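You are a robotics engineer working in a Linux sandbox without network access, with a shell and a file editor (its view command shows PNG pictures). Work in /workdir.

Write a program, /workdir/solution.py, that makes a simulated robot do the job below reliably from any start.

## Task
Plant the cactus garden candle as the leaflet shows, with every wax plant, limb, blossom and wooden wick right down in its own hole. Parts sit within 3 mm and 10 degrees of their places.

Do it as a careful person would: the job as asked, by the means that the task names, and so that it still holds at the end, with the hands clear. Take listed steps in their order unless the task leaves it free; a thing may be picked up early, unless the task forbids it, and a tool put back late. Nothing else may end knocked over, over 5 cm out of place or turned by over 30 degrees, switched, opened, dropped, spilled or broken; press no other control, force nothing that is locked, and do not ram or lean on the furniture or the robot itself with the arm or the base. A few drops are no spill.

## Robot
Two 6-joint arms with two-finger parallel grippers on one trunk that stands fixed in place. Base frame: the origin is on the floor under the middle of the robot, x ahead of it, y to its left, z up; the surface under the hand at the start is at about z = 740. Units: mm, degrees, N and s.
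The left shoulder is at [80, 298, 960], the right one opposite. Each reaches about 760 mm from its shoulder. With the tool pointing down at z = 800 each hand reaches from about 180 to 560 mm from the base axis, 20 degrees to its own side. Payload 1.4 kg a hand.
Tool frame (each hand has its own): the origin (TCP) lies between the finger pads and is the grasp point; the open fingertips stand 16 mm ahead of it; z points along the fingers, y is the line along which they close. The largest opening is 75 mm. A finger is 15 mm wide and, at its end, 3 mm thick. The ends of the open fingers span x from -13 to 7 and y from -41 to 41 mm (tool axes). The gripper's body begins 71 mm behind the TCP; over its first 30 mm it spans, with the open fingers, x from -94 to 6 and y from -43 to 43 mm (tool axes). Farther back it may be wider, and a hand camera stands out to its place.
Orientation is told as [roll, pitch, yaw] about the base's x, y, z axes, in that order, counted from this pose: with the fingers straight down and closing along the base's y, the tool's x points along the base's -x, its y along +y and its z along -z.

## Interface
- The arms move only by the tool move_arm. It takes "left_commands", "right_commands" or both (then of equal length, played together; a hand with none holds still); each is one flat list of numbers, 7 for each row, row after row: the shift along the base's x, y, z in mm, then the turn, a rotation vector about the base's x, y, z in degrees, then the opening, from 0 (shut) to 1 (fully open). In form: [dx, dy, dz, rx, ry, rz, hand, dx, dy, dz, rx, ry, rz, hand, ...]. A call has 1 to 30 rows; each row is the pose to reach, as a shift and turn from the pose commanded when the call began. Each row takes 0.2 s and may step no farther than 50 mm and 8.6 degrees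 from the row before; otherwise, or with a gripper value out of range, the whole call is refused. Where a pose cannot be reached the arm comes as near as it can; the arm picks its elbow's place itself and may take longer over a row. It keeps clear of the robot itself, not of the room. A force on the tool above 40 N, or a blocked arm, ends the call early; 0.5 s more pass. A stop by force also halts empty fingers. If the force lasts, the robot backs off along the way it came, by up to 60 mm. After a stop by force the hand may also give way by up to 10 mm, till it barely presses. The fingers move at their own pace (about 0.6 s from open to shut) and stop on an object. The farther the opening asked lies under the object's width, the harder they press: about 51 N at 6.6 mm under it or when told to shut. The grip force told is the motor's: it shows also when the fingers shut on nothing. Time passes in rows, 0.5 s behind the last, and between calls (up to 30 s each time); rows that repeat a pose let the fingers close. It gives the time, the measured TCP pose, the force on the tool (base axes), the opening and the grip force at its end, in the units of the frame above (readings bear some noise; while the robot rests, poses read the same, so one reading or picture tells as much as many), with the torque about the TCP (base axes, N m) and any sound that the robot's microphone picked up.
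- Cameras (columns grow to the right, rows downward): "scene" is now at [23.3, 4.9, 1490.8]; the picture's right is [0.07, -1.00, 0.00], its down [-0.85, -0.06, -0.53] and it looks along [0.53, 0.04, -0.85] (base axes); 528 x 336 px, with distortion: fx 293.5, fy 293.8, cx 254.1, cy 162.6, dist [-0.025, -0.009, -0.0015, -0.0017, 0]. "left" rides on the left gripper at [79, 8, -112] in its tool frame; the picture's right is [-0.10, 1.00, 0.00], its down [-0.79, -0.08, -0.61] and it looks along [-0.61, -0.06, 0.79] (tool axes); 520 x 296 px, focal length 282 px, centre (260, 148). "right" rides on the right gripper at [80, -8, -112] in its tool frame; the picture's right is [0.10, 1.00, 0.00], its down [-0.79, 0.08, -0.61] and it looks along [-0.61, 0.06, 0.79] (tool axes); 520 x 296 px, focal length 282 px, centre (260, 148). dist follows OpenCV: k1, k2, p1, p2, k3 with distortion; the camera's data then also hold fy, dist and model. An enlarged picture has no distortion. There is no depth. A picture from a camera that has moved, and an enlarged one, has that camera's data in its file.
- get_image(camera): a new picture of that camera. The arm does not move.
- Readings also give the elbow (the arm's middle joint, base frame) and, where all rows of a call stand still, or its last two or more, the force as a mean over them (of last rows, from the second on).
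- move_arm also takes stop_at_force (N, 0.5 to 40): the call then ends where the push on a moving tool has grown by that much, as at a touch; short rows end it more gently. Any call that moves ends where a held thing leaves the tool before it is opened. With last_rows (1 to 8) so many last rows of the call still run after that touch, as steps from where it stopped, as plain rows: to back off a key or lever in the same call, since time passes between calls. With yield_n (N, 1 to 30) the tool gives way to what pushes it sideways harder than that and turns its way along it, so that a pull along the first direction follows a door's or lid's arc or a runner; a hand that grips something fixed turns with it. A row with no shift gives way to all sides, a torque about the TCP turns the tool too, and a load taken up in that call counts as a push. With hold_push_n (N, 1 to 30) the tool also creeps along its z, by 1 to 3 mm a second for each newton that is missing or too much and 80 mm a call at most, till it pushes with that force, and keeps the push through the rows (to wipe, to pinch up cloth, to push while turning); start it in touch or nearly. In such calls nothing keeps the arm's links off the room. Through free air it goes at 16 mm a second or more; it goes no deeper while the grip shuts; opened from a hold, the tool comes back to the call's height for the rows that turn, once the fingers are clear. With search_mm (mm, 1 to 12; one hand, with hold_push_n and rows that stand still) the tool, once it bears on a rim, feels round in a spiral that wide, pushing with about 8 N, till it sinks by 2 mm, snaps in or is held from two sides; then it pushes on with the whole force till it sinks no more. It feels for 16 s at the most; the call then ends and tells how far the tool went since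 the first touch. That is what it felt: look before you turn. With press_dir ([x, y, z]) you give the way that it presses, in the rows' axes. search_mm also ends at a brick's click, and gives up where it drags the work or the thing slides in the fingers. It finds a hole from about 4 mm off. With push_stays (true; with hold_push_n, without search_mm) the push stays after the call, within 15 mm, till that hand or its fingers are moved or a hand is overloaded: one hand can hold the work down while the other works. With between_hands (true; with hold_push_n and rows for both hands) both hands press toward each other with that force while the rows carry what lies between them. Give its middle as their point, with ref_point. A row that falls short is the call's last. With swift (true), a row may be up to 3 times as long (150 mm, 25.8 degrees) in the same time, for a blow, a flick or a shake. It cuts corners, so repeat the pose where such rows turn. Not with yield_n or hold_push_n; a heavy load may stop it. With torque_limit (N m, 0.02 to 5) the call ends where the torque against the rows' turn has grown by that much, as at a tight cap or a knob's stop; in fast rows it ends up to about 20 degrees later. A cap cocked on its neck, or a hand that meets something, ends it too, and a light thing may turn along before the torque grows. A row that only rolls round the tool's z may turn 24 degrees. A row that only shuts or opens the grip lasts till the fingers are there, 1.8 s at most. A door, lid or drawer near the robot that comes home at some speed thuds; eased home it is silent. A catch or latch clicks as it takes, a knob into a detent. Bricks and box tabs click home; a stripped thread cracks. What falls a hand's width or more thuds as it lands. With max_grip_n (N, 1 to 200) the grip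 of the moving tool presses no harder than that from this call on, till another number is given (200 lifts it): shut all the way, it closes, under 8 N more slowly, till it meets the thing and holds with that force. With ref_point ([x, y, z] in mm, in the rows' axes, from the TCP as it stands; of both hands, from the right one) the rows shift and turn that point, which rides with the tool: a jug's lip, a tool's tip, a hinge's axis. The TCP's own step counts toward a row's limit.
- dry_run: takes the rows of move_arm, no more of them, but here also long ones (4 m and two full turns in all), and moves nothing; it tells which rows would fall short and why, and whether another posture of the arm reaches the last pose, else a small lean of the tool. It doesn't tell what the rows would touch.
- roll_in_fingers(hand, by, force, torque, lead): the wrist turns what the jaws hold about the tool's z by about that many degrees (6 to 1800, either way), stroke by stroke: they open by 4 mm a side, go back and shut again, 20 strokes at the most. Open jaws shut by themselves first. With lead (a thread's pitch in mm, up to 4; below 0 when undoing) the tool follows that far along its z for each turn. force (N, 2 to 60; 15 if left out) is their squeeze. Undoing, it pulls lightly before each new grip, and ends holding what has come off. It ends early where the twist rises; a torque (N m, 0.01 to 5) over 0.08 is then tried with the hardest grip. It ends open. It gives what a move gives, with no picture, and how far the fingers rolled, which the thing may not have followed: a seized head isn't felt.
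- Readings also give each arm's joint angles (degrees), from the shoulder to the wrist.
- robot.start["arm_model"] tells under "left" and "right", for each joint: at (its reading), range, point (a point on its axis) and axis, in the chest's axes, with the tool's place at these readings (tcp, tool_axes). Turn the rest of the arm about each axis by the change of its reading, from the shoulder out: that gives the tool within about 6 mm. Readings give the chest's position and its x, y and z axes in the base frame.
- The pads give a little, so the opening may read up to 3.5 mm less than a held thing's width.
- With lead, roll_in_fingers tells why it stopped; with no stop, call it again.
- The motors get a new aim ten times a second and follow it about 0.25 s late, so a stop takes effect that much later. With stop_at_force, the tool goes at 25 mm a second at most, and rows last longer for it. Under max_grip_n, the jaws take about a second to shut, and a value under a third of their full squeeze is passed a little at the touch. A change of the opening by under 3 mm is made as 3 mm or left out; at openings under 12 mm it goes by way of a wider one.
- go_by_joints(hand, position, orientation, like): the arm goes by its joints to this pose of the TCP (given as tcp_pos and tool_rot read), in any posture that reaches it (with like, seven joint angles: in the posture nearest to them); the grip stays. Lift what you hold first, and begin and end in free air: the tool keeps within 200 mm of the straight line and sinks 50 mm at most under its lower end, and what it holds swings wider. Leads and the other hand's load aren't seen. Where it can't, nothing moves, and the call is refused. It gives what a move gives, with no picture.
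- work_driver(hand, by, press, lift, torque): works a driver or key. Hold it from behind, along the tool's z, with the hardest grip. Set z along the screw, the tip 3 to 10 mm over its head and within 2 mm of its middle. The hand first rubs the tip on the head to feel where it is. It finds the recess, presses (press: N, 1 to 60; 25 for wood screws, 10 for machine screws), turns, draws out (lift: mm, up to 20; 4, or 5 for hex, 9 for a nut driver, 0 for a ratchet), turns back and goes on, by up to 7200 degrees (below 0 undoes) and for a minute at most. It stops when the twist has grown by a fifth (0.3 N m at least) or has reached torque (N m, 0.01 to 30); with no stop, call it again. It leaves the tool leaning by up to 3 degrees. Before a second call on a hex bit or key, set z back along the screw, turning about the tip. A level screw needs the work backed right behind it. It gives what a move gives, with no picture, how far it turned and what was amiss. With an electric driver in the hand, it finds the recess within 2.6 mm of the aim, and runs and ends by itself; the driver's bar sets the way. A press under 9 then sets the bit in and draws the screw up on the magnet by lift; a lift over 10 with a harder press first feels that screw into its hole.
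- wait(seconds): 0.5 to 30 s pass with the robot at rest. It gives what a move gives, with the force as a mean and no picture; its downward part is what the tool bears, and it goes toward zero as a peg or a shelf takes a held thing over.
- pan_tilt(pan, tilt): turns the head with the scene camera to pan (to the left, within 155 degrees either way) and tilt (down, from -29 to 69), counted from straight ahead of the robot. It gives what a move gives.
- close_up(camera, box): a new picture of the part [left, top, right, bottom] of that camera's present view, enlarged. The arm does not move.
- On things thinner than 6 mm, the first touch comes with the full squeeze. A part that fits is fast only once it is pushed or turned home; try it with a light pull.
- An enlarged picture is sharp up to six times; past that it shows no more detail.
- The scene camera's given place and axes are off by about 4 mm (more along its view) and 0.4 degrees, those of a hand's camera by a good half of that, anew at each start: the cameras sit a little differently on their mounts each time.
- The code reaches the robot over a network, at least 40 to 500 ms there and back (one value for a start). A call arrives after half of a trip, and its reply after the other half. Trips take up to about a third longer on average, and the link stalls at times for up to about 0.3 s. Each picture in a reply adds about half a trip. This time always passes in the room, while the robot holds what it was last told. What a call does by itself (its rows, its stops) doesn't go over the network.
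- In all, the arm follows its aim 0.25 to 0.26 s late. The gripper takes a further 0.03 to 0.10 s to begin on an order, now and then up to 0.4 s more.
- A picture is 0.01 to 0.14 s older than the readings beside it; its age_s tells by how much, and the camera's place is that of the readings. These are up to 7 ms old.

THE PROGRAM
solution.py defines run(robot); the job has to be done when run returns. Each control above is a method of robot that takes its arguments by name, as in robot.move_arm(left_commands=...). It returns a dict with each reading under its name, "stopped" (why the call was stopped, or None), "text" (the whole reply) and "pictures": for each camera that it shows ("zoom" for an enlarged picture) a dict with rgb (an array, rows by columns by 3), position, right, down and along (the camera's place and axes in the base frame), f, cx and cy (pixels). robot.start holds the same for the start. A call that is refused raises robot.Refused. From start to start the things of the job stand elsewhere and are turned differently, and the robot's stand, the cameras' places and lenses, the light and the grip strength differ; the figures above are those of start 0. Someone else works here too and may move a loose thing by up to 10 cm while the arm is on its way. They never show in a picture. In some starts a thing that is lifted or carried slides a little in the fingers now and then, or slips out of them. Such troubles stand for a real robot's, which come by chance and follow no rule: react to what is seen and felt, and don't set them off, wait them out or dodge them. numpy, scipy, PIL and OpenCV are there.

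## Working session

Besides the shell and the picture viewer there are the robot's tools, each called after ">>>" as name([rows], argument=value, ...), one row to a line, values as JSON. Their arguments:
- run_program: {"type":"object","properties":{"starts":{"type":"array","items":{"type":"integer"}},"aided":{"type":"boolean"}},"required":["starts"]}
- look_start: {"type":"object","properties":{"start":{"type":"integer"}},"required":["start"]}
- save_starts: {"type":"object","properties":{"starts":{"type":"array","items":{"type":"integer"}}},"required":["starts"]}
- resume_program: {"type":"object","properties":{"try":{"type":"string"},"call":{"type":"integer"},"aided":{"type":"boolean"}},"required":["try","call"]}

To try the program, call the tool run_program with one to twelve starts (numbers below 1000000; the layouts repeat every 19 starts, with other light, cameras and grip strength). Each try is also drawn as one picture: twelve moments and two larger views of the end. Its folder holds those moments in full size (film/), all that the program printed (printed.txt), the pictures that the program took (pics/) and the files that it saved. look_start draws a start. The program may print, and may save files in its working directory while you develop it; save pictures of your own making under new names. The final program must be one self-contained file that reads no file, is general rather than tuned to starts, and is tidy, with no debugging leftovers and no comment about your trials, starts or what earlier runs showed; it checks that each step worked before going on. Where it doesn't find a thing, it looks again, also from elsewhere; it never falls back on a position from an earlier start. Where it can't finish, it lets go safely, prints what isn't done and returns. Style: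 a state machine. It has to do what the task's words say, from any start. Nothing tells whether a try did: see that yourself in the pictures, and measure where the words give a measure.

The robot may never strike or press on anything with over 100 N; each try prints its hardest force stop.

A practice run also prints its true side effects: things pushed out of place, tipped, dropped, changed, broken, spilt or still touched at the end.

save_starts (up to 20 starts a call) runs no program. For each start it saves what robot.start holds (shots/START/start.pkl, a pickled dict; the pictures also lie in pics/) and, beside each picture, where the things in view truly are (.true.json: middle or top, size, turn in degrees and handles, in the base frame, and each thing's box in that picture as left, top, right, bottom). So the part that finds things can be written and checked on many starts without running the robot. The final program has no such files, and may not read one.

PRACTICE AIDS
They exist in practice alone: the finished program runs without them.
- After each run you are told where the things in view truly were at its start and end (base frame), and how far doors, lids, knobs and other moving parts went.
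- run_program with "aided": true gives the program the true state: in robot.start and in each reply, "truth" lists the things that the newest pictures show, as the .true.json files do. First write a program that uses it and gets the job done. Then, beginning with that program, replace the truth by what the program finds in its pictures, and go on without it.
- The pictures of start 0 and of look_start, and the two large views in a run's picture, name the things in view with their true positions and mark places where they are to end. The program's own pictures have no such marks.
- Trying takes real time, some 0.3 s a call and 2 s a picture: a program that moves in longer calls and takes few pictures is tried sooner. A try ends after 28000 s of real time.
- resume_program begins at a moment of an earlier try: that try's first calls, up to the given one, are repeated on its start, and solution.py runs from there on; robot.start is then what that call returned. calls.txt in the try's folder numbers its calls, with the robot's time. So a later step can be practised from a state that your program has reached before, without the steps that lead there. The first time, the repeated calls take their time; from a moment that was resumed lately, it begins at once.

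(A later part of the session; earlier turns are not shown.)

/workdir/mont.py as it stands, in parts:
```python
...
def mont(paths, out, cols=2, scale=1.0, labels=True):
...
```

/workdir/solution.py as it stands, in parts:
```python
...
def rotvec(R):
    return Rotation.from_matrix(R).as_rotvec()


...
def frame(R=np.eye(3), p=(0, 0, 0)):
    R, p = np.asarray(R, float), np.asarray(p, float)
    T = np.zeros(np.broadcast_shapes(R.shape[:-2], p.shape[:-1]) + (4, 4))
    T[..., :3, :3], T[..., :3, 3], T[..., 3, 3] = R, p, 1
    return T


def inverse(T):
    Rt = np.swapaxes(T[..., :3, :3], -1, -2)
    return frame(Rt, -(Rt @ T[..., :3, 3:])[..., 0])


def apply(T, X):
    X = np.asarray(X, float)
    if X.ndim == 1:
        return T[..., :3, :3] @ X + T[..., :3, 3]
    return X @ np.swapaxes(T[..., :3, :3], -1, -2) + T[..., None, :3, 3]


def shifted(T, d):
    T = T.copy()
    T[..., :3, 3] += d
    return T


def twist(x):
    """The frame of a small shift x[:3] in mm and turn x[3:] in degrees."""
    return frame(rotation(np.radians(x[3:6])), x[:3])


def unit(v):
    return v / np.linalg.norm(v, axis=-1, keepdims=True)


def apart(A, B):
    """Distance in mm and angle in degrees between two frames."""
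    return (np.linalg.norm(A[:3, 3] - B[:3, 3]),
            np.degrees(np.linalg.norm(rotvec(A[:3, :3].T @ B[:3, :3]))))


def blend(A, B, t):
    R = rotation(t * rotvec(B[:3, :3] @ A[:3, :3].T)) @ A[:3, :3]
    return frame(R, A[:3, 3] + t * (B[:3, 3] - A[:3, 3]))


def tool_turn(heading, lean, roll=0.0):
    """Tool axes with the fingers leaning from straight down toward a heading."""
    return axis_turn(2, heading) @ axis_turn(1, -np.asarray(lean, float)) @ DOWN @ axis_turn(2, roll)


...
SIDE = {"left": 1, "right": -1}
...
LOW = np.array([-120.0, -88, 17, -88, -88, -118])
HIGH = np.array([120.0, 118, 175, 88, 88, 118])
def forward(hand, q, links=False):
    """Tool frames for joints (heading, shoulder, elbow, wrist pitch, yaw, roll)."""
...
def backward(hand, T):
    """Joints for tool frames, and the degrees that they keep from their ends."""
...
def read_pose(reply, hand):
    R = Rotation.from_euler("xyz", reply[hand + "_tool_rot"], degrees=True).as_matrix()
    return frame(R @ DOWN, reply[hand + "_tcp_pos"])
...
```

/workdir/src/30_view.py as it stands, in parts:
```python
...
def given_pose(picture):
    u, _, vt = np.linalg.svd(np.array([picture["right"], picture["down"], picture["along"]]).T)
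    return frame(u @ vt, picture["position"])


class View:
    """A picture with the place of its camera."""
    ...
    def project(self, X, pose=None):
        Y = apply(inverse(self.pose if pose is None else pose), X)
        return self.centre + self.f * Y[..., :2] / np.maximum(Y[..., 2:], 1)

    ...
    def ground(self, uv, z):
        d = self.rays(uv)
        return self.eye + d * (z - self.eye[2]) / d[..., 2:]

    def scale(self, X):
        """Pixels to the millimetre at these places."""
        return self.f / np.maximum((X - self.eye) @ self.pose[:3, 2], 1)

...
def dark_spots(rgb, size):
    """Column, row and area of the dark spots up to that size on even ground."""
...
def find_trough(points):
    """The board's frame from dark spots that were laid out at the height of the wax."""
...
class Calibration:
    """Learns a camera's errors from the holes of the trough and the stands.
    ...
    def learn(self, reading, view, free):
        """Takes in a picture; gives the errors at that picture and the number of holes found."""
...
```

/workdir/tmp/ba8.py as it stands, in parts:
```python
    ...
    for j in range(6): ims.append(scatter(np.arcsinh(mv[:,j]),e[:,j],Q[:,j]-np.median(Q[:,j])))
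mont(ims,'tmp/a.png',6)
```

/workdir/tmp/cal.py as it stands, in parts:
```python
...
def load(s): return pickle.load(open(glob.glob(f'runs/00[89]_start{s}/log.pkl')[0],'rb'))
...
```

```bash
cd /workdir && cat > src/50_robot.py <<'EOF'


# ---------------------------------------------------------------- the robot
FRICTION = np.array([0.15, 0.4, 0.3, 0.25, 0.25, 0.2])
FULL_OPENING = 75.0


class Link:
    """The line to the robot. It keeps the latest readings and the board's place."""

    def __init__(self, robot):
        self.robot, self.readings = robot, dict(robot.start)
        self.base = np.eye(4)
        self.free = np.ones(len(MARKS), bool)

    def call(self, name, **arguments):
        reply = getattr(self.robot, name)(**arguments)
        self.readings.update(reply)
        return reply

    def enlarge(self, camera, wide, middle, zoom):
        half = wide.size / 2 / np.clip(zoom, 1, 6)
        middle = np.clip(middle, half, wide.size - half)
        box = [float(v) for v in (*(middle - half), *(middle + half))]
        picture = self.call("close_up", camera=camera, box=box)["pictures"]["zoom"]
        return View(picture, wide.pose @ inverse(wide.given) @ given_pose(picture))


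class Head:
    """The scene camera."""

    def __init__(self, link):
        self.link = link
        self.calibration = Calibration(self.cameras, [8, 8, 6, 0.8, 0.8, 0.8], [0.2, 0.2, 0.2, 0.01, 0.01, 0.01])
        self.wide = None

    def cameras(self, given, errors):
        T = self.link.base @ given
        return frame(twist(errors)[..., :3, :3] @ T[:3, :3], T[:3, 3] + errors[..., :3])

    def turn(self, pan, tilt):
        self.link.call("pan_tilt", pan=pan, tilt=tilt)
        picture = self.link.call("get_image", camera="scene")["pictures"]["scene"]
        self.wide = View(picture, given_pose(picture))

    def look(self, X, zoom, learn=False):
        self.wide.pose = self.cameras(self.wide.given, self.calibration.errors)
        view = self.link.enlarge("scene", self.wide, self.wide.project(X), zoom)
        if learn:
            self.calibration.learn(view.given, view, self.link.free)
            view.pose = self.cameras(view.given, self.calibration.errors)
        return view


class Hand:
    """An arm with its gripper and camera. Frames are true ones, joints are as read."""

    def __init__(self, link, name):
        self.link, self.name = link, name
        self.aim = self.joints()
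        self.opening = FULL_OPENING
        self.lag, self.side, self.play = np.zeros(6), np.ones(6), np.zeros(18)
        self.mount = inverse(read_pose(link.readings, name)) @ given_pose(link.readings["pictures"][name])
        self.root = frame(p=[60, 300 * SIDE[name], 960])
        self.calibration = Calibration(self.cameras,
                                       [2, 2, 2, 2.5, 2.5, 3, 8, 8, 4, 0.7, 1.2, 1, 2, 2, 2, 0.3, 0.3, 0.3],
                                       [0.1, 0.05, 0.06, 0.08, 0.1, 0.08] + [0] * 12)

    def read(self, what):
        return self.link.readings[f"{self.name}_{what}"]

    def joints(self):
        return backward(self.name, read_pose(self.link.readings, self.name))[0]

    def base(self, errors):
        return self.link.base @ self.root @ twist(errors[..., 6:12]) @ inverse(self.root)

    def tools(self, q, errors=None):
        errors = self.calibration.errors if errors is None else errors
        return self.base(errors) @ forward(self.name, q + errors[..., :6])

    def cameras(self, q, errors):
        return self.tools(q, errors) @ self.mount @ twist(errors[..., 12:])

    def tool(self):
        return self.tools(self.joints(), self.calibration.errors + self.play)

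    def solve(self, T):
        """Joints for true tool frames, and the degrees that they keep from their ends."""
        errors = self.calibration.errors
        q, margin = backward(self.name, inverse(self.base(errors)) @ T)
        q = q - errors[:6]
        return q, np.minimum(margin, np.minimum(q - LOW, HIGH - q).min(-1))

    def send(self, path, **options):
        """Plays rows of joints; gives the reason of a stop, if any."""
        self.play = np.zeros(18)
        for start in range(0, len(path), 30):
            origin, rows = forward(self.name, self.aim), []
            for T in forward(self.name, np.array(path[start:start + 30])):
                turn = np.degrees(rotvec(T[:3, :3] @ origin[:3, :3].T))
                rows += [*(T[:3, 3] - origin[:3, 3]), *turn, self.opening / FULL_OPENING]
            reply = self.link.call("move_arm", **{self.name + "_commands": [float(v) for v in rows]}, **options)
            self.aim = path[start:start + 30][-1]
            if reply["stopped"]:
                self.aim, self.lag = self.joints(), np.zeros(6)
                return reply["stopped"]
        return None

    def rows(self, path, step=44.0):
        """Divides a path of joints into rows that the robot accepts."""
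        rows = [self.aim]
        for goal in path:
            count = 1
            while True:
                piece = np.linspace(rows[-1], goal, count + 1)
                frames = forward(self.name, piece)
                if all(d < step and a < 8 for d, a in map(apart, frames, frames[1:])):
                    break
                count += 1 + count // 6
            rows += list(piece[1:])
        return rows[1:]

    def travel(self, path):
        rows = self.rows(path)
        self.lag = np.zeros(6)
        return self.send(rows + [rows[-1]])

    def line(self, A, B, step):
        count = int(max(apart(A, B)[0] / step, apart(A, B)[1] / 4)) + 1
        return list(self.solve(np.array([blend(A, B, (k + 1) / count) for k in range(count)]))[0])

    def creep(self, T, way, fresh=False):
        """Comes to T slowly along `way`, with each joint turning one known way, so that its friction repeats."""
        goal = self.solve(T)[0]
        back = self.solve(shifted(T, -5 * way))[0] - goal
        if fresh:
            self.side = np.sign(np.where(np.abs(back) > 0.12, back, self.joints() - goal + 1e-9))
            self.lag = -self.side * FRICTION
        path = [goal + self.lag + share * (back + 3 * self.side * FRICTION)
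                for share in (1, 1, 0.7, 0.5, 0.35, 0.25, 0.17, 0.1, 0.05, 0)]
        stopped = self.send(self.rows(path))
        self.lag += 0.85 * (goal - self.joints())
        return stopped

    def grip(self, opening, force=None):
        self.opening = float(np.clip(opening, 0, FULL_OPENING))
        play = self.play
        self.send([self.aim], **({"max_grip_n": force} if force else {}))
        self.play = play

    def look(self):
        """A wide picture. The holes that it shows correct the places of the camera and the tool."""
        picture = self.link.call("get_image", camera=self.name)["pictures"][self.name]
        q = self.joints()
        view = View(picture, self.cameras(q, self.calibration.errors))
        errors, view.marks = self.calibration.learn(q, view, self.link.free)
        self.play, view.pose = errors - self.calibration.errors, self.cameras(q, errors)
        return view

    def zoom(self, wide, X, radius):
        return self.link.enlarge(self.name, wide, wide.project(X), wide.size[1] / 2 / (radius * wide.scale(X)))
EOF
cat > src/dev2.py <<'EOF'


import pickle, os, time
np.set_printoptions(precision=2,suppress=True,linewidth=190)
START=int(os.getcwd().split('start')[-1]) if 'start' in os.getcwd() else -1
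PARKQ={h:np.array([32*SIDE[h],-40,130,85,0,0.]) for h in SIDE}
LOG=[]
def keep(tag,v,**k): LOG.append(dict(tag=tag,v=dict(v.__dict__) if v is not None else None,**k)); return v
def save(): pickle.dump(LOG,open('log.pkl','wb'))
def tool(p,az=0,lean=0,roll=0): return frame(tool_turn(az,lean,roll),p)
UP=np.array([0,0,1.])
def heading(h,X):
    d=np.asarray(X)-h.base(h.calibration.errors)[:3,:3]@h.root[:3,3]-h.base(h.calibration.errors)[:3,3]; return np.degrees(np.arctan2(d[1],d[0]))
def setup(robot,names=('left','right')):
    link=Link(robot); H={n:Hand(link,n) for n in SIDE}; head=Head(link)
    for n,h in H.items(): h.travel([PARKQ[n]])
    head.turn(0,52)
    v=head.look(np.array([560,-20,783.]),2.6); link.base=inverse(find_trough(v.ground(dark_spots(v.rgb,11)[:,:2],WAX)))
    for y in (0,-260,260): head.look(np.array([-50,y,770.]),4,True)
    for n in names:
        h=H[n]; s=SIDE[n]
        for x,y,az,lean,roll,d in [(-10,10,0,0,0,300),(-30,120,0,-5,-40,260),(-60,-40,20,20,30,240),(-60,240,10,10,0,260),(-20,40,-20,30,-20,230),(-20,60,0,0,70,230),(-20,0,0,40,0,250),(-20,60,0,5,-70,230)]:
            X=np.array([x,y*s,780.]); R=tool_turn(heading(h,X)+az*s,lean,roll*s)
            w=R@unit(h.mount[:3,2]-0.3*h.mount[:3,1])
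            for dd in range(d,d+200,10):
                T=frame(R,X-dd*w-R@h.mount[:3,3]); q,m=h.solve(T)
                if m>4 and T[2,3]>890: break
            else: print('skip'); continue
            h.travel([q]); v=h.look(); print(v.marks,end=' ')
        h.travel([PARKQ[n]]); print(h.calibration.errors)
    return link,head,H
def truth(link,name):
    return [t for t in link.readings.get('truth',[]) if name in t['name']]
EOF
cat > tmp/e.py <<'EOF'
def run(robot):
  try:
    link,head,H=setup(robot); C=np.array([513,-20,0.]); L,R=H['left'],H['right']
    # finger views
    R.travel([R.solve(tool([-100,-60,900],0,0))[0]]); v=R.look(); keep('own',v,T=R.tool()); keep('ownz',link.enlarge('right',v,[260,125],2.6),T=R.tool(),gap=R.read('finger_gap'))
    L.travel([L.solve(tool([-100,30,960],-90,52))[0]]); L.travel([L.solve(tool([-100,30,915],-90,52))[0]])
    for az in (0,90):
        R.travel([R.solve(tool([-100,-90,900],az,0))[0]]); v=L.look()
        for X,r in (([-2,37,0],28),([-35,0,-40],75)): keep('finger',L.zoom(v,apply(R.tool(),np.array(X,float)*[1,1 if az==0 else 0,1]),r*(1 if az==0 else 1.2)),T=R.tool())
    L.travel([L.solve(tool([-100,60,960],-90,52))[0]]); L.travel([PARKQ['left']]); R.travel([PARKQ['right']])
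    h=L; X=np.array([339,64,749+9+6.])-C; hole=np.array([-34,68,WAX+6])
    G=tool(X,heading(h,X),25)@frame(p=[0,0,-8]); h.opening=45
    h.travel([h.solve(shifted(G,100*UP))[0]]); h.travel([h.solve(shifted(G,30*UP))[0]]); v=h.look(); keep('pre',h.zoom(v,X,25),T=h.tool())
    for k in range(3): h.creep(G,-UP,k==0); print('err',h.tool()[:3,3]-G[:3,3])
    v=h.look(); keep('at',h.zoom(v,X,25),T=h.tool())
    h.grip(0,15); print(link.readings['text'][-420:]); v=h.look(); keep('shut',h.zoom(v,X,25),T=h.tool())
    h.travel(h.line(G,shifted(G,90*UP),20)); v=h.look(); keep('up',h.zoom(v,apply(h.tool(),np.array([0,0,8.])),25),T=h.tool()); print('gap',h.read('finger_gap'))
    P=tool(hole,heading(h,hole),25)@frame(p=[0,0,-8])
    h.travel([h.solve(shifted(P,60*UP))[0]]); h.travel([h.solve(shifted(P,25*UP))[0]])
    R.travel([R.solve(tool([-90,-50,900],60,40))[0]]); R.travel([R.solve(tool([-60,0,825],70,40))[0]]); rv=R.look()
    def both(tag):
        v=h.look(); keep(tag,h.zoom(v,hole+3*UP,22),T=h.tool()); keep(tag,R.zoom(rv,hole+3*UP,22),T=h.tool())
    for off in ([0,0,0],[1.5,0,0],[-1.5,0,0],[0,1.5,0],[0,-1.5,0],[2.5,0,0]):
        A=shifted(P,12*UP+off)
        for k in range(3): h.creep(A,-UP,k==0)
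        print(off,'hover err',h.tool()[:3,3]-A[:3,3],h.read('wrist_force'))
        if not any(off): both('hover')
        st=h.send([q+h.lag for q in h.line(A,shifted(A,-14*UP),1.0)])
        print('   down',st,h.tool()[:3,3]-P[:3,3],h.read('wrist_force'),h.read('finger_gap'))
        if off[0]!=-1.5 and not off[1]: both('down')
        h.travel(h.line(h.tool(),shifted(h.tool(),20*UP),3))
    A=shifted(P,12*UP+[3,0,0])
    for k in range(2): h.creep(A,-UP,k==0)
    t=link.readings['t']; h.send([h.aim]*3,hold_push_n=5,search_mm=5,press_dir=[0,0,-1]); print(link.readings['t']-t,h.tool()[:3,3]-P[:3,3],link.readings['text'][:700]); both('search')
    h.aim=h.joints(); h.grip(40); h.travel(h.line(h.tool(),shifted(h.tool(),60*UP),8)); both('free'); print(truth(link,'blue'))
  finally: save()
EOF
cat > build.sh <<'EOF'
cd /workdir; cat src/[0-9]*.py "$@" > solution.py
EOF
sh build.sh src/dev2.py tmp/e.py
```

```text
(no output)
```

>>> run_program(starts=[9], aided=true)

```text
start 9: the program ran to its end; ended at 248 s after 119 calls; force stops 0; side effects: none; picture: runs/013_start9/film.png
truly, at the start (base frame, mm): large barrel cactus middle [553.0, 180.0, 777.0], turned -90.0 degrees; tall cactus trunk middle [471.0, 376.0, 762.0], turned -56.0 degrees; small barrel cactus middle [589.0, 263.0, 767.0], turned 167.0 degrees; large cactus pad middle [553.0, -220.0, 785.0], turned 0.0 degrees; cactus arm middle [557.0, -250.0, 769.0], turned 167.0 degrees; cactus arm middle [338.0, -392.0, 769.0], turned -11.0 degrees; small cactus pad middle [458.0, 175.0, 774.0], turned -90.0 degrees; small cactus pad middle [458.0, 250.0, 774.0], turned -90.0 degrees; pink blossom middle [411.0, 339.0, 760.0], turned -137.0 degrees; yellow blossom middle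 [498.0, -195.0, 760.0], turned 97.0 degrees; orange blossom middle [505.0, -289.0, 760.0], turned -120.0 degrees; purple rosette middle [404.0, -264.0, 763.0], turned -72.0 degrees; green rosette middle [301.0, 10.0, 762.0], turned 122.0 degrees; red rosette middle [315.0, 148.0, 763.0], turned -92.0 degrees; blue rosette middle [339.0, 64.0, 762.0], turned -47.0 degrees; white rosette middle [401.0, -208.0, 762.0], turned -94.0 degrees
truly, at the end (base frame, mm): large barrel cactus middle [553.0, 180.0, 777.0], turned -90.0 degrees; tall cactus trunk middle [472.0, 375.0, 762.0], turned -54.0 degrees; large cactus pad middle [553.0, -220.0, 785.0], turned 0.0 degrees; small cactus pad middle [458.0, 175.0, 774.0], turned -90.0 degrees; small cactus pad middle [458.0, 250.0, 774.0], turned -90.0 degrees; orange blossom middle [505.0, -289.0, 760.0], turned -120.0 degrees; purple rosette middle [404.0, -264.0, 763.0], turned -72.0 degrees; green rosette middle [301.0, 10.0, 762.0], turned 122.0 degrees; red rosette middle [315.0, 148.0, 763.0], turned -92.0 degrees; blue rosette middle [479.0, 48.0, 787.0], turned -39.0 degrees; white rosette middle [401.0, -208.0, 762.0], turned -94.0 degrees; beige work board middle [453.0, -20.0, 751.0], turned -90.0 degrees; concrete trough middle [513.0, -20.0, 767.0], turned -90.0 degrees; cactus garden leaflet middle [740.0, 40.0, 873.0], turned -93.0 degrees
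skip
skip
10 9 14 skip
10 7 [ 1.05  1.43 -0.3   3.9   0.5   0.41  7.35 -7.47 -3.39 -0.02 -1.21  0.26 -2.27  1.13  1.46 -0.14 -0.06  0.1 ]
skip
skip
10 10 11 skip
11 10 [ 0.83  1.04  0.46 -0.58  0.1  -0.93  5.45 -5.28 -0.76 -0.13 -1.23  0.21  0.56  3.42  1.41 -0.1  -0.03 -0.08]
err [-1.73  1.7  -2.34]
err [ 0.44 -0.96  0.54]
err [ 0.11 -0.36  0.07]
-0.5, 0.9]
right_mean force: [0.32, -0.07, 0.48]
right_torque: [0.01, 0.0, 0.01]
right_finger_gap: 75.0
right_gripper_force: 0.1
right_joint angles: [-31.8, -40.2, 0.0, 129.9, 85.2, 90.2, 0.2]
right_elbow: [-68.1, -221.0, 1162.0]
left joints allow a turn about the tool's z of: [120.0, -120.0]
chest position: [0.1, -0.0, 960.1]
chest axes: [[1.0, 0.0, 0.0], [0.0, 1.0, 0.0], [0.0, 0.0, 1.0]]
head pan, tilt: [0.0, 52.0]
gap 27.7
[0, 0, 0] hover err [ 0.89 -0.99  2.25] [-0.6, 0.3, 1.7]
   down None [ 0.14 -0.96  4.24] [-0.9, 0.4, 3.7] 27.7
[1.5, 0, 0] hover err [1.16 0.18 1.4 ] [-3.1, 2.6, 0.7]
   down None [ 1.66 -0.29  5.4 ] [-1.5, 0.4, 4.9] 27.7
[-1.5, 0, 0] hover err [-0.67  0.16 -1.13] [-0.4, 1.0, 0.5]
   down None [-0.53 -1.25  5.12] [-0.7, 0.7, 3.6] 27.7
[0, 1.5, 0] hover err [ 0.15  0.64 -0.4 ] [0.7, -1.3, 0.2]
   down None [0.09 0.97 4.08] [-2.8, 0.9, 2.6] 27.7
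[0, -1.5, 0] hover err [-0.77  0.82  0.26] [0.5, 0.1, 0.5]
   down None [ 0.03 -0.55  4.64] [-2.2, 1.8, 5.4] 27.7
[2.5, 0, 0] hover err [ 0.59 -0.03 -0.12] [-0.4, -1.2, 1.1]
   down None [ 2.29 -0.15  5.91] [-2.9, 0.2, 4.1] 27.7
17.900000000000006 [2.16 1.23 4.88] t: 240.1
left_tcp_pos: [475.9, 40.0, 808.4]
left_tool_rot: [-2.1, -29.5, -31.3]
left_wrist_force: [-3.6, -1.0, 5.0]
left_mean force: [-2.72, 1.45, 6.54]
left_torque: [0.03, 0.02, 0.05]
left_finger_gap: 27.7
left_gripper_force: 14.7
left_joint angles: [31.3, 40.1, 0.0, 92.8, 17.6, 87.9, 0.0]
left_elbow: [222.0, 201.1, 1161.9]
right_tcp_pos: [452.7, -19.6, 829.6]
right_tool_rot: [0.8, -40.9, 68.6]
right_wrist_force: [-0.3, 0.3, 0.2]
right_mean force: [-0.44, -0.39, 0.22]
right_torque: [-0.01, -0.03, -0.03]
right_finger_gap: 75.0
right_gripper_force: 0.0
right_joint angles: [29.7, 34.0, 0.0, 101.7, 10.9, 65.0, -31.6]
right_elbow: [204.9, -217.0, 1178.9]
left joints allow a turn about the tool's
[{'name': 'blue rosette', 'centre': [479.0, 48.0, 787.0], 'size': [29.0, 29.0, 26.0], 'yaw': -39.0, 'tilt': 0, 'foot_top_z': [774.0, 800.0]}]
```

```bash
cd /workdir && cat > show.py <<'EOF'
import pickle,sys,cv2,numpy as np,re
from mont import mont
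run,pat=sys.argv[1],sys.argv[2]; cols=int(sys.argv[3]) if len(sys.argv)>3 else 4; sc=float(sys.argv[4]) if len(sys.argv)>4 else 0.9
L=pickle.load(open(f'runs/{run}/log.pkl','rb')); ims=[]
for i,l in enumerate(L):
    if l.get('v') and re.fullmatch(pat,l['tag']):
        im=np.ascontiguousarray(l['v']['rgb'][::-1,::-1,::-1] if l['v']['rgb'].shape[1]==520 else l['v']['rgb'][...,::-1]); cv2.putText(im,f"{i} {l['tag']}",(3,14),0,0.5,(0,255,255),1); ims.append(im)
mont(ims[:24],'tmp/a.png',cols,sc); print(len(ims))
EOF
python show.py 013_start9 'pre|at|shut|up|hover|down|search|free' 4 0.85
```

```text
16
```

View /workdir/tmp/a.png

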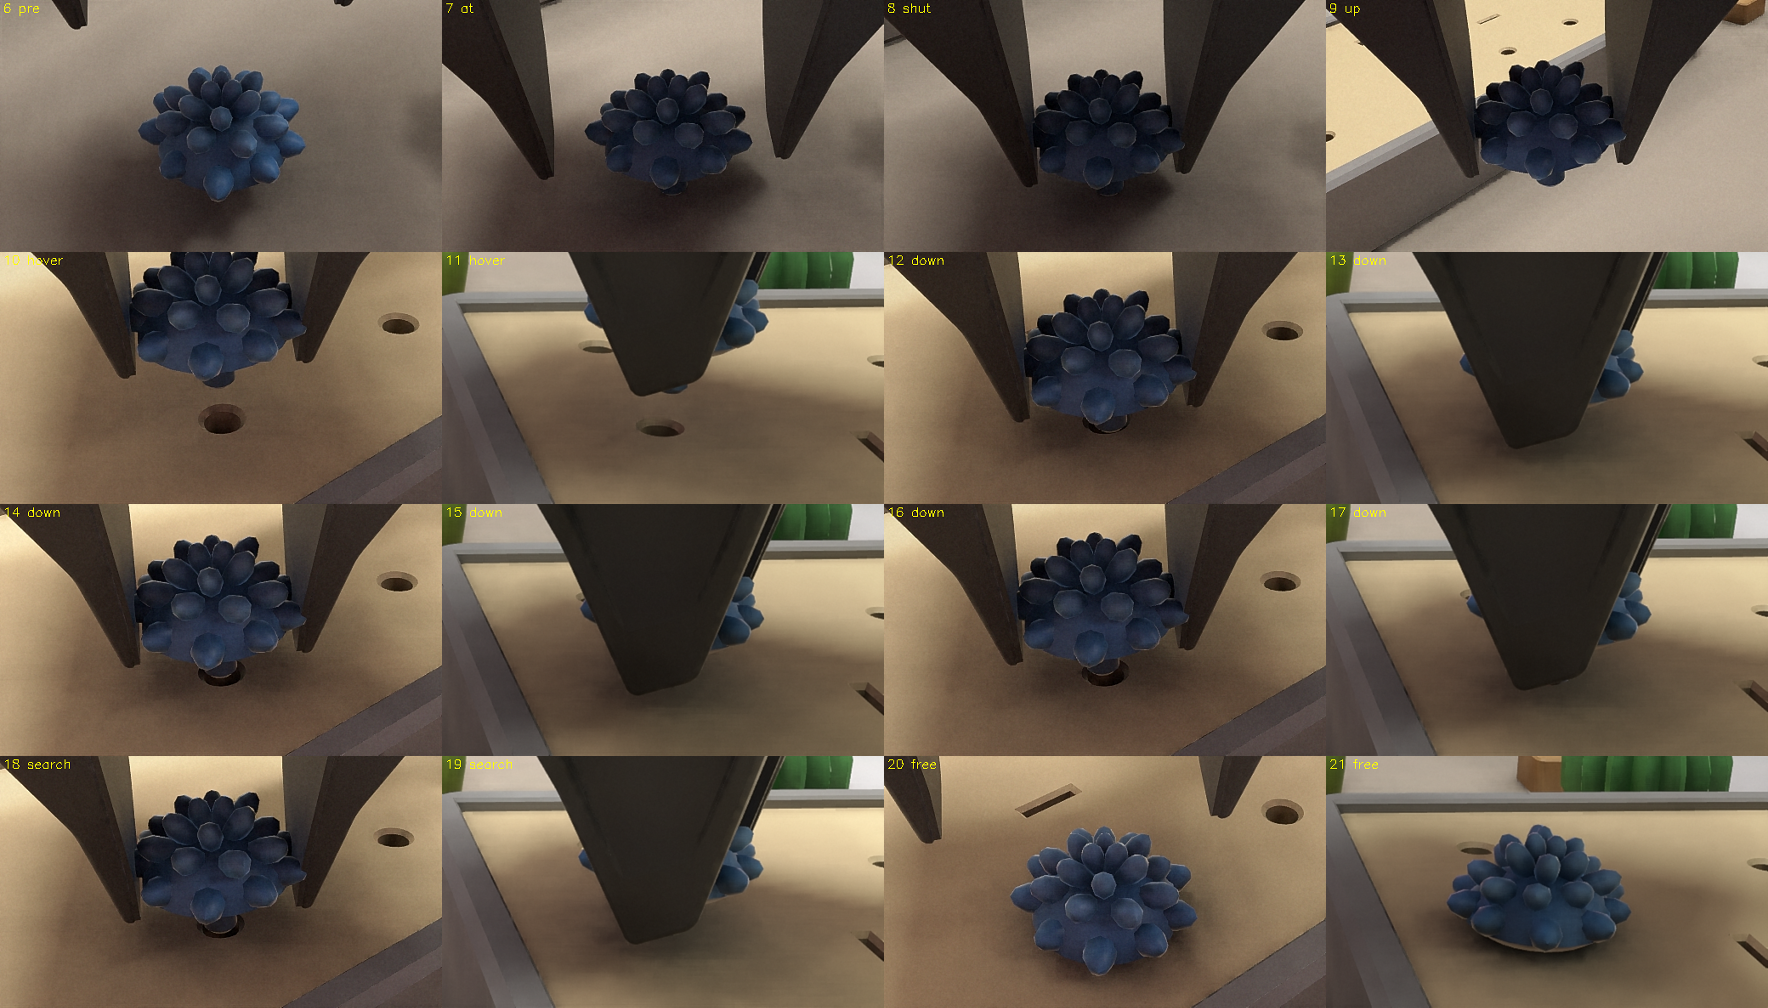

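```bash
cd /workdir && cat > tmp/lib.py <<'EOF'
import pickle,time,sys,glob
sys.path.insert(0,'/workdir')
for f in sorted(glob.glob('/workdir/src/[0-9]*.py')): exec(compile(open(f).read(),f,'exec'))
from mont import mont,scatter
np.set_printoptions(precision=2,suppress=True,linewidth=190)
def asview(d):
    v=View.__new__(View); v.__dict__.update(d); return v
def loadlog(run):
    L=pickle.load(open(f'/workdir/runs/{run}/log.pkl','rb'))
    for l in L:
        if isinstance(l,dict) and l.get('v'): l['v']=asview(l['v'])
    return L
def rectify(v,F,xr,yr,s=8,grid=5):
    """picture of the plane z=0 of frame F; x right, y up"""
    xs=np.arange(xr[0],xr[1],1/s); ys=np.arange(yr[1],yr[0],-1/s)
    X=np.stack([*np.meshgrid(xs,ys),np.zeros((len(ys),len(xs)))],-1)
    uv=v.project(apply(F,X.reshape(-1,3))).reshape(len(ys),len(xs),2).astype(np.float32)-0.5
    im=cv2.remap(np.ascontiguousarray(v.rgb[...,::-1]),uv,None,cv2.INTER_CUBIC)
    im=(255*(im/255.)**0.7).astype(np.uint8); o=im.copy()
    for x in range(int(np.ceil(xr[0]/grid))*grid,int(xr[1]),grid):
        c=int((x-xr[0])*s); cv2.line(o,(c,0),(c,len(ys)),(255,0,0),1); cv2.putText(im,str(x),(c+1,10),0,0.35,(0,0,200),1); cv2.putText(o,str(x),(c+1,10),0,0.35,(0,0,200),1)
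    for y in range(int(np.ceil(yr[0]/grid))*grid,int(yr[1]),grid):
        r=int((yr[1]-y)*s); cv2.line(o,(0,r),(len(xs),r),(255,0,0),1); cv2.putText(im,str(y),(0,r-1),0,0.35,(0,0,200),1); cv2.putText(o,str(y),(0,r-1),0,0.35,(0,0,200),1)
    return cv2.addWeighted(im,0.7,o,0.3,0)
EOF
cat > tmp/t1.py <<'EOF'
exec(open('tmp/lib.py').read())
L=loadlog('013_start9'); ims=[]
XZ=frame(np.array([[1,0,0],[0,0,-1],[0,1,0.]]),[0,38.5,0]); YZ=frame(np.array([[0,0,1],[1,0,0],[0,1,0.]]),[6.5,0,0])
ims.append(rectify(L[2]['v'],L[2]['T']@XZ,(-45,15),(-22,24),12))
ims.append(rectify(L[3]['v'],L[3]['T']@XZ,(-110,30),(-95,24),5,10))
print(apply(inverse(L[4]['T']),L[4]['v'].eye),apply(inverse(L[2]['T']),L[2]['v'].eye))
ims.append(rectify(L[4]['v'],L[4]['T']@YZ,(-52,52),(-22,24),8))
ims.append(rectify(L[5]['v'],L[5]['T']@YZ,(-75,75),(-95,24),5,10))
ims.append(cv2.resize(L[1]['v'].rgb[...,::-1],None,fx=1.6,fy=1.6))
mont(ims,'tmp/a.png',2)
EOF
python tmp/t1.py
```

```text
[-258.02   -1.87  -24.4 ] [ -1.84 256.44 -26.15]
```

View /workdir/tmp/a.png

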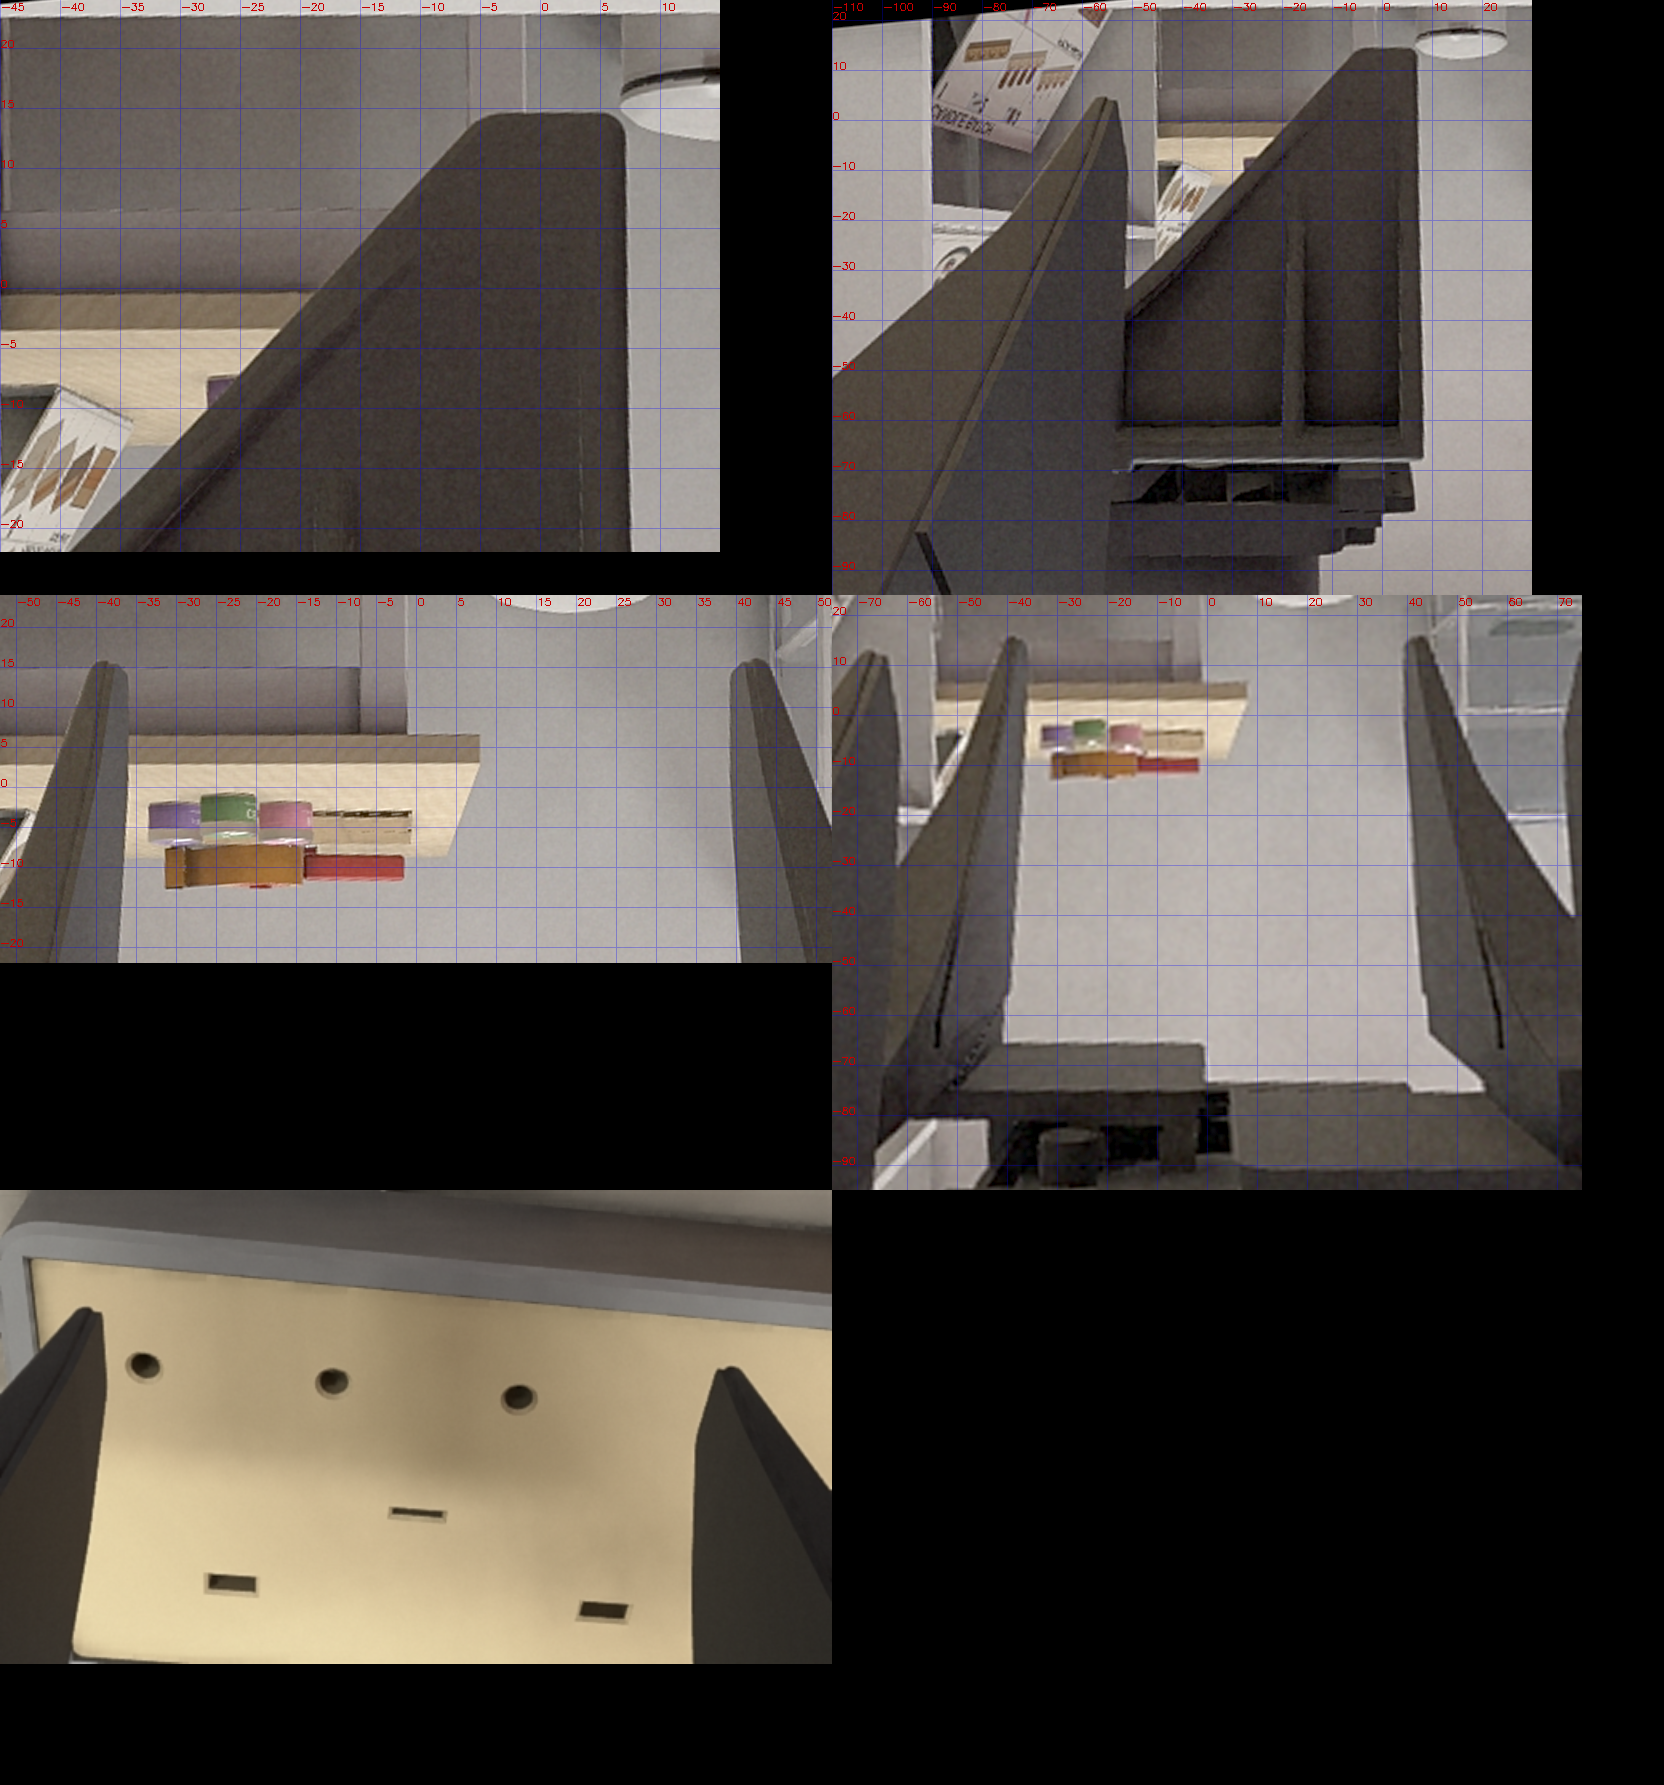

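```bash
cd /workdir
cat > tmp/e.py <<'EOF'
def run(robot):
  try:
    link,head,H=setup(robot); C=np.array({17:[513,-70,0.],5:[563,80,0.],4:[513,-70,0.]}[START])
    link.call('get_image',camera='scene'); things=[t for t in link.readings['truth'] if max(t['size'])<100]
    for n,h in H.items():
      s=SIDE[n]
      for t in sorted(things,key=lambda t:t['centre'][1]):
        X=np.array(t['centre'])-C
        if (X[1]>0)!=(s>0): continue
        keep('scene',head.look(X,6),t=t,X=X)
        c=[]
        for az in range(-120,121,10):
            for d,lean in ((250,53),(220,45),(200,40)):
                R=tool_turn(az,lean); cam=X-d*np.array([np.cos(np.radians(az)),np.sin(np.radians(az)),0]); T=frame(R,cam-R@h.mount[:3,3]); T[2,3]=875
                q,m=h.solve(T); w=T[:3,3]+C
                if m>6 and cam[0]+C[0]>215 and cam[1]<520 and cam[1]>-520 and w[1]*s>-120 and cam[0]<80: c.append((az,q)); break
        if not c: print('none',t['name']); continue
        pick=[c[0],c[len(c)//2],c[-1]]
        if 'small cactus pad' in t['name'] or 'wick' in t['name']: pick[1]=min(c,key=lambda a:abs(a[0]))
        for az,q in pick:
            lift=lambda q:h.solve(shifted(h.tools(q),50*UP))[0]
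            low=h.tools(np.linspace(h.aim,q,9))[:,2,3].min()<868
            h.travel([lift(h.aim),lift(q),q] if low and h.solve(shifted(h.tools(q),50*UP))[1]>0 else [q]); v=h.look()
            keep('side',h.zoom(v,X,max(t['size'])*0.62+2),t=t,X=X,az=az,marks=v.marks,T=h.tool())
      h.travel([PARKQ[n]])
  finally: save()
EOF
sh build.sh src/dev2.py tmp/e.py
```

```text
(no output)
```

>>> run_program(starts=[17,4], aided=true)

```text
start 17: the program ran to its end; ended at 290 s after 187 calls; force stops 0; side effects: none; picture: runs/014_start17/film.png
truly, at the start (base frame, mm): large barrel cactus middle [541.0, 158.0, 771.0], turned 21.0 degrees; tall cactus trunk middle [553.0, 205.0, 802.0], turned 0.0 degrees; small barrel cactus middle [508.0, 260.0, 767.0], turned 130.0 degrees; large cactus pad middle [553.0, -270.0, 785.0], turned 0.0 degrees; cactus arm middle [603.0, -113.0, 769.0], turned -10.0 degrees; cactus arm middle [594.0, -305.0, 769.0], turned 12.0 degrees; small cactus pad middle [458.0, 125.0, 774.0], turned -90.0 degrees; small cactus pad middle [458.0, 200.0, 774.0], turned -90.0 degrees; pink blossom middle [418.0, 260.0, 760.0], turned -25.0 degrees; yellow blossom middle [410.0, -226.0, 760.0], turned 126.0 degrees; orange blossom middle [402.0, -328.0, 760.0], turned 176.0 degrees; purple rosette middle [341.0, -210.0, 763.0], turned 81.0 degrees; green rosette middle [457.0, 336.0, 753.0], turned 132.0 degrees; red rosette middle [287.0, 7.0, 754.0], turned 41.0 degrees; blue rosette middle [295.0, 278.0, 762.0], turned -65.0 degrees; white rosette middle [317.0, -96.0, 762.0], turned -5.0 degrees
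truly, at the end (base frame, mm): large barrel cactus middle [541.0, 158.0, 771.0], turned 21.0 degrees; tall cactus trunk middle [553.0, 205.0, 802.0], turned 0.0 degrees; small barrel cactus middle [508.0, 260.0, 767.0], turned 130.0 degrees; large cactus pad middle [553.0, -270.0, 785.0], turned 0.0 degrees; cactus arm middle [603.0, -113.0, 769.0], turned -10.0 degrees; cactus arm middle [594.0, -305.0, 769.0], turned 12.0 degrees; small cactus pad middle [458.0, 125.0, 774.0], turned -90.0 degrees; small cactus pad middle [458.0, 200.0, 774.0], turned -90.0 degrees; pink blossom middle [418.0, 260.0, 760.0], turned -25.0 degrees; yellow blossom middle [410.0, -226.0, 760.0], turned 126.0 degrees; orange blossom middle [402.0, -328.0, 760.0], turned 176.0 degrees; purple rosette middle [341.0, -210.0, 763.0], turned 81.0 degrees; green rosette middle [457.0, 336.0, 753.0], turned 132.0 degrees; red rosette middle [287.0, 7.0, 754.0], turned 41.0 degrees; blue rosette middle [295.0, 278.0, 762.0], turned -65.0 degrees; white rosette middle [317.0, -96.0, 762.0], turned -5.0 degrees
skip
skip
10 10 13 skip
11 skip
[-0.73  0.61 -0.16  3.85  2.53  2.55 11.75  3.77 -0.58 -0.11 -0.27 -0.18 -1.06  0.63 -0.89  0.06 -0.01  0.09]
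skip
skip
12 10 10 11 11 10 [-0.47  0.91  0.26  2.88  1.59 -1.12  7.05  4.37 -0.25 -0.01 -0.78 -0.12 -0.46  0.29 -0.25 -0.27 -0.03 -0.01]
none blue rosette

start 4: the program ran to its end; ended at 347 s after 199 calls; force stops 0; side effects: none; picture: runs/014_start4/film.png
truly, at the start (base frame, mm): large barrel cactus middle [553.0, 130.0, 777.0], turned -90.0 degrees; tall cactus trunk middle [518.0, 215.0, 764.0], turned 147.0 degrees; small barrel cactus middle [516.0, 338.0, 758.0], turned -34.0 degrees; large cactus pad middle [553.0, -270.0, 785.0], turned 0.0 degrees; cactus arm middle [600.0, -455.0, 769.0], turned -128.0 degrees; cactus arm middle [400.0, -415.0, 769.0], turned 53.0 degrees; small cactus pad middle [458.0, 125.0, 774.0], turned -90.0 degrees; small cactus pad middle [458.0, 200.0, 774.0], turned -90.0 degrees; pink blossom middle [434.0, 274.0, 760.0], turned 167.0 degrees; yellow blossom middle [486.0, -292.0, 760.0], turned 16.0 degrees; orange blossom middle [421.0, -363.0, 760.0], turned -57.0 degrees; purple rosette middle [363.0, -136.0, 763.0], turned -170.0 degrees; green rosette middle [323.0, 55.0, 762.0], turned -62.0 degrees; red rosette middle [606.0, 268.0, 763.0], turned -10.0 degrees; blue rosette middle [306.0, 161.0, 762.0], turned 180.0 degrees; white rosette middle [618.0, -314.0, 753.0], turned -156.0 degrees
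truly, at the end (base frame, mm): large barrel cactus middle [553.0, 130.0, 777.0], turned -90.0 degrees; tall cactus trunk middle [518.0, 215.0, 764.0], turned 147.0 degrees; small barrel cactus middle [516.0, 338.0, 758.0], turned -34.0 degrees; large cactus pad middle [553.0, -270.0, 785.0], turned 0.0 degrees; cactus arm middle [600.0, -455.0, 769.0], turned -128.0 degrees; cactus arm middle [400.0, -415.0, 769.0], turned 53.0 degrees; small cactus pad middle [458.0, 125.0, 774.0], turned -90.0 degrees; small cactus pad middle [458.0, 200.0, 774.0], turned -90.0 degrees; pink blossom middle [434.0, 274.0, 760.0], turned 167.0 degrees; yellow blossom middle [486.0, -292.0, 760.0], turned 16.0 degrees; orange blossom middle [421.0, -363.0, 760.0], turned -57.0 degrees; purple rosette middle [363.0, -136.0, 763.0], turned -170.0 degrees; green rosette middle [323.0, 55.0, 762.0], turned -62.0 degrees; red rosette middle [606.0, 268.0, 763.0], turned -10.0 degrees; blue rosette middle [306.0, 161.0, 762.0], turned 180.0 degrees; white rosette middle [618.0, -314.0, 753.0], turned -156.0 degrees
skip
skip
10 10 13 skip
10 skip
[ 0.25  1.19  0.23  3.41 -0.27  0.87 22.92 -3.   -0.19  0.19 -0.87  0.06 -1.43  0.   -2.09  0.1  -0.09  0.02]
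skip
skip
11 9 10 10 10 9 [-0.17  0.58 -0.17  2.81  0.26 -3.16 19.85 -0.96 -1.86  0.   -0.21 -0.04  0.22  1.83  3.22  0.29  0.03 -0.04]
```

```bash
cd /workdir && cat > tmp/t1.py <<'EOF'
exec(open('tmp/lib.py').read())
L=loadlog('014_start17')+loadlog('014_start4'); ims=[]
names=sys.argv[1].split(','); 
for l in L:
    if l['tag']=='side' and any(n in l['t']['name'] for n in names):
        t=l['t']; v=l['v']; X=l['X'].copy(); X[2]=t['foot_top_z'][0]+9
        if t['tilt']>5: continue
        d=unit((X-v.eye)*[1,1,0]); ex=np.cross(d,[0,0,1.])
        flat='pad' in t['name'] or 'trunk' in t['name'] or 'wick' in t['name']
        if flat:
            a=np.radians(t['yaw']); e=np.array([np.cos(a),np.sin(a),0])
            if abs(e@ex)<0.6: continue
            ex=e
        F=frame(np.array([ex,[0,0,1],np.cross(ex,[0,0,1])]).T,X); w=t['size'][0]/2+4; top=t['size'][2]-6
        s=int(min(460/(2*w),float(sys.argv[2])/(top+12)))
        im=rectify(v,F,(-w,w),(-12,top),s); cv2.putText(im,'%s el%.0f'%(t['name'][:12],np.degrees(np.arcsin(unit(v.eye-X)[2]))),(20,24),0,0.45,(0,0,0),1); ims.append((t['name'],im))
seen={}; out=[]
for n,im in sorted(ims,key=lambda a:a[0]):
    seen[n]=seen.get(n,0)+1
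    if seen[n] in eval(sys.argv[3]): out.append(im)
mont(out,'tmp/a.png',4)
EOF
python tmp/t1.py rosette,blossom 400 '(2,5)'
```

```text
(no output)
```

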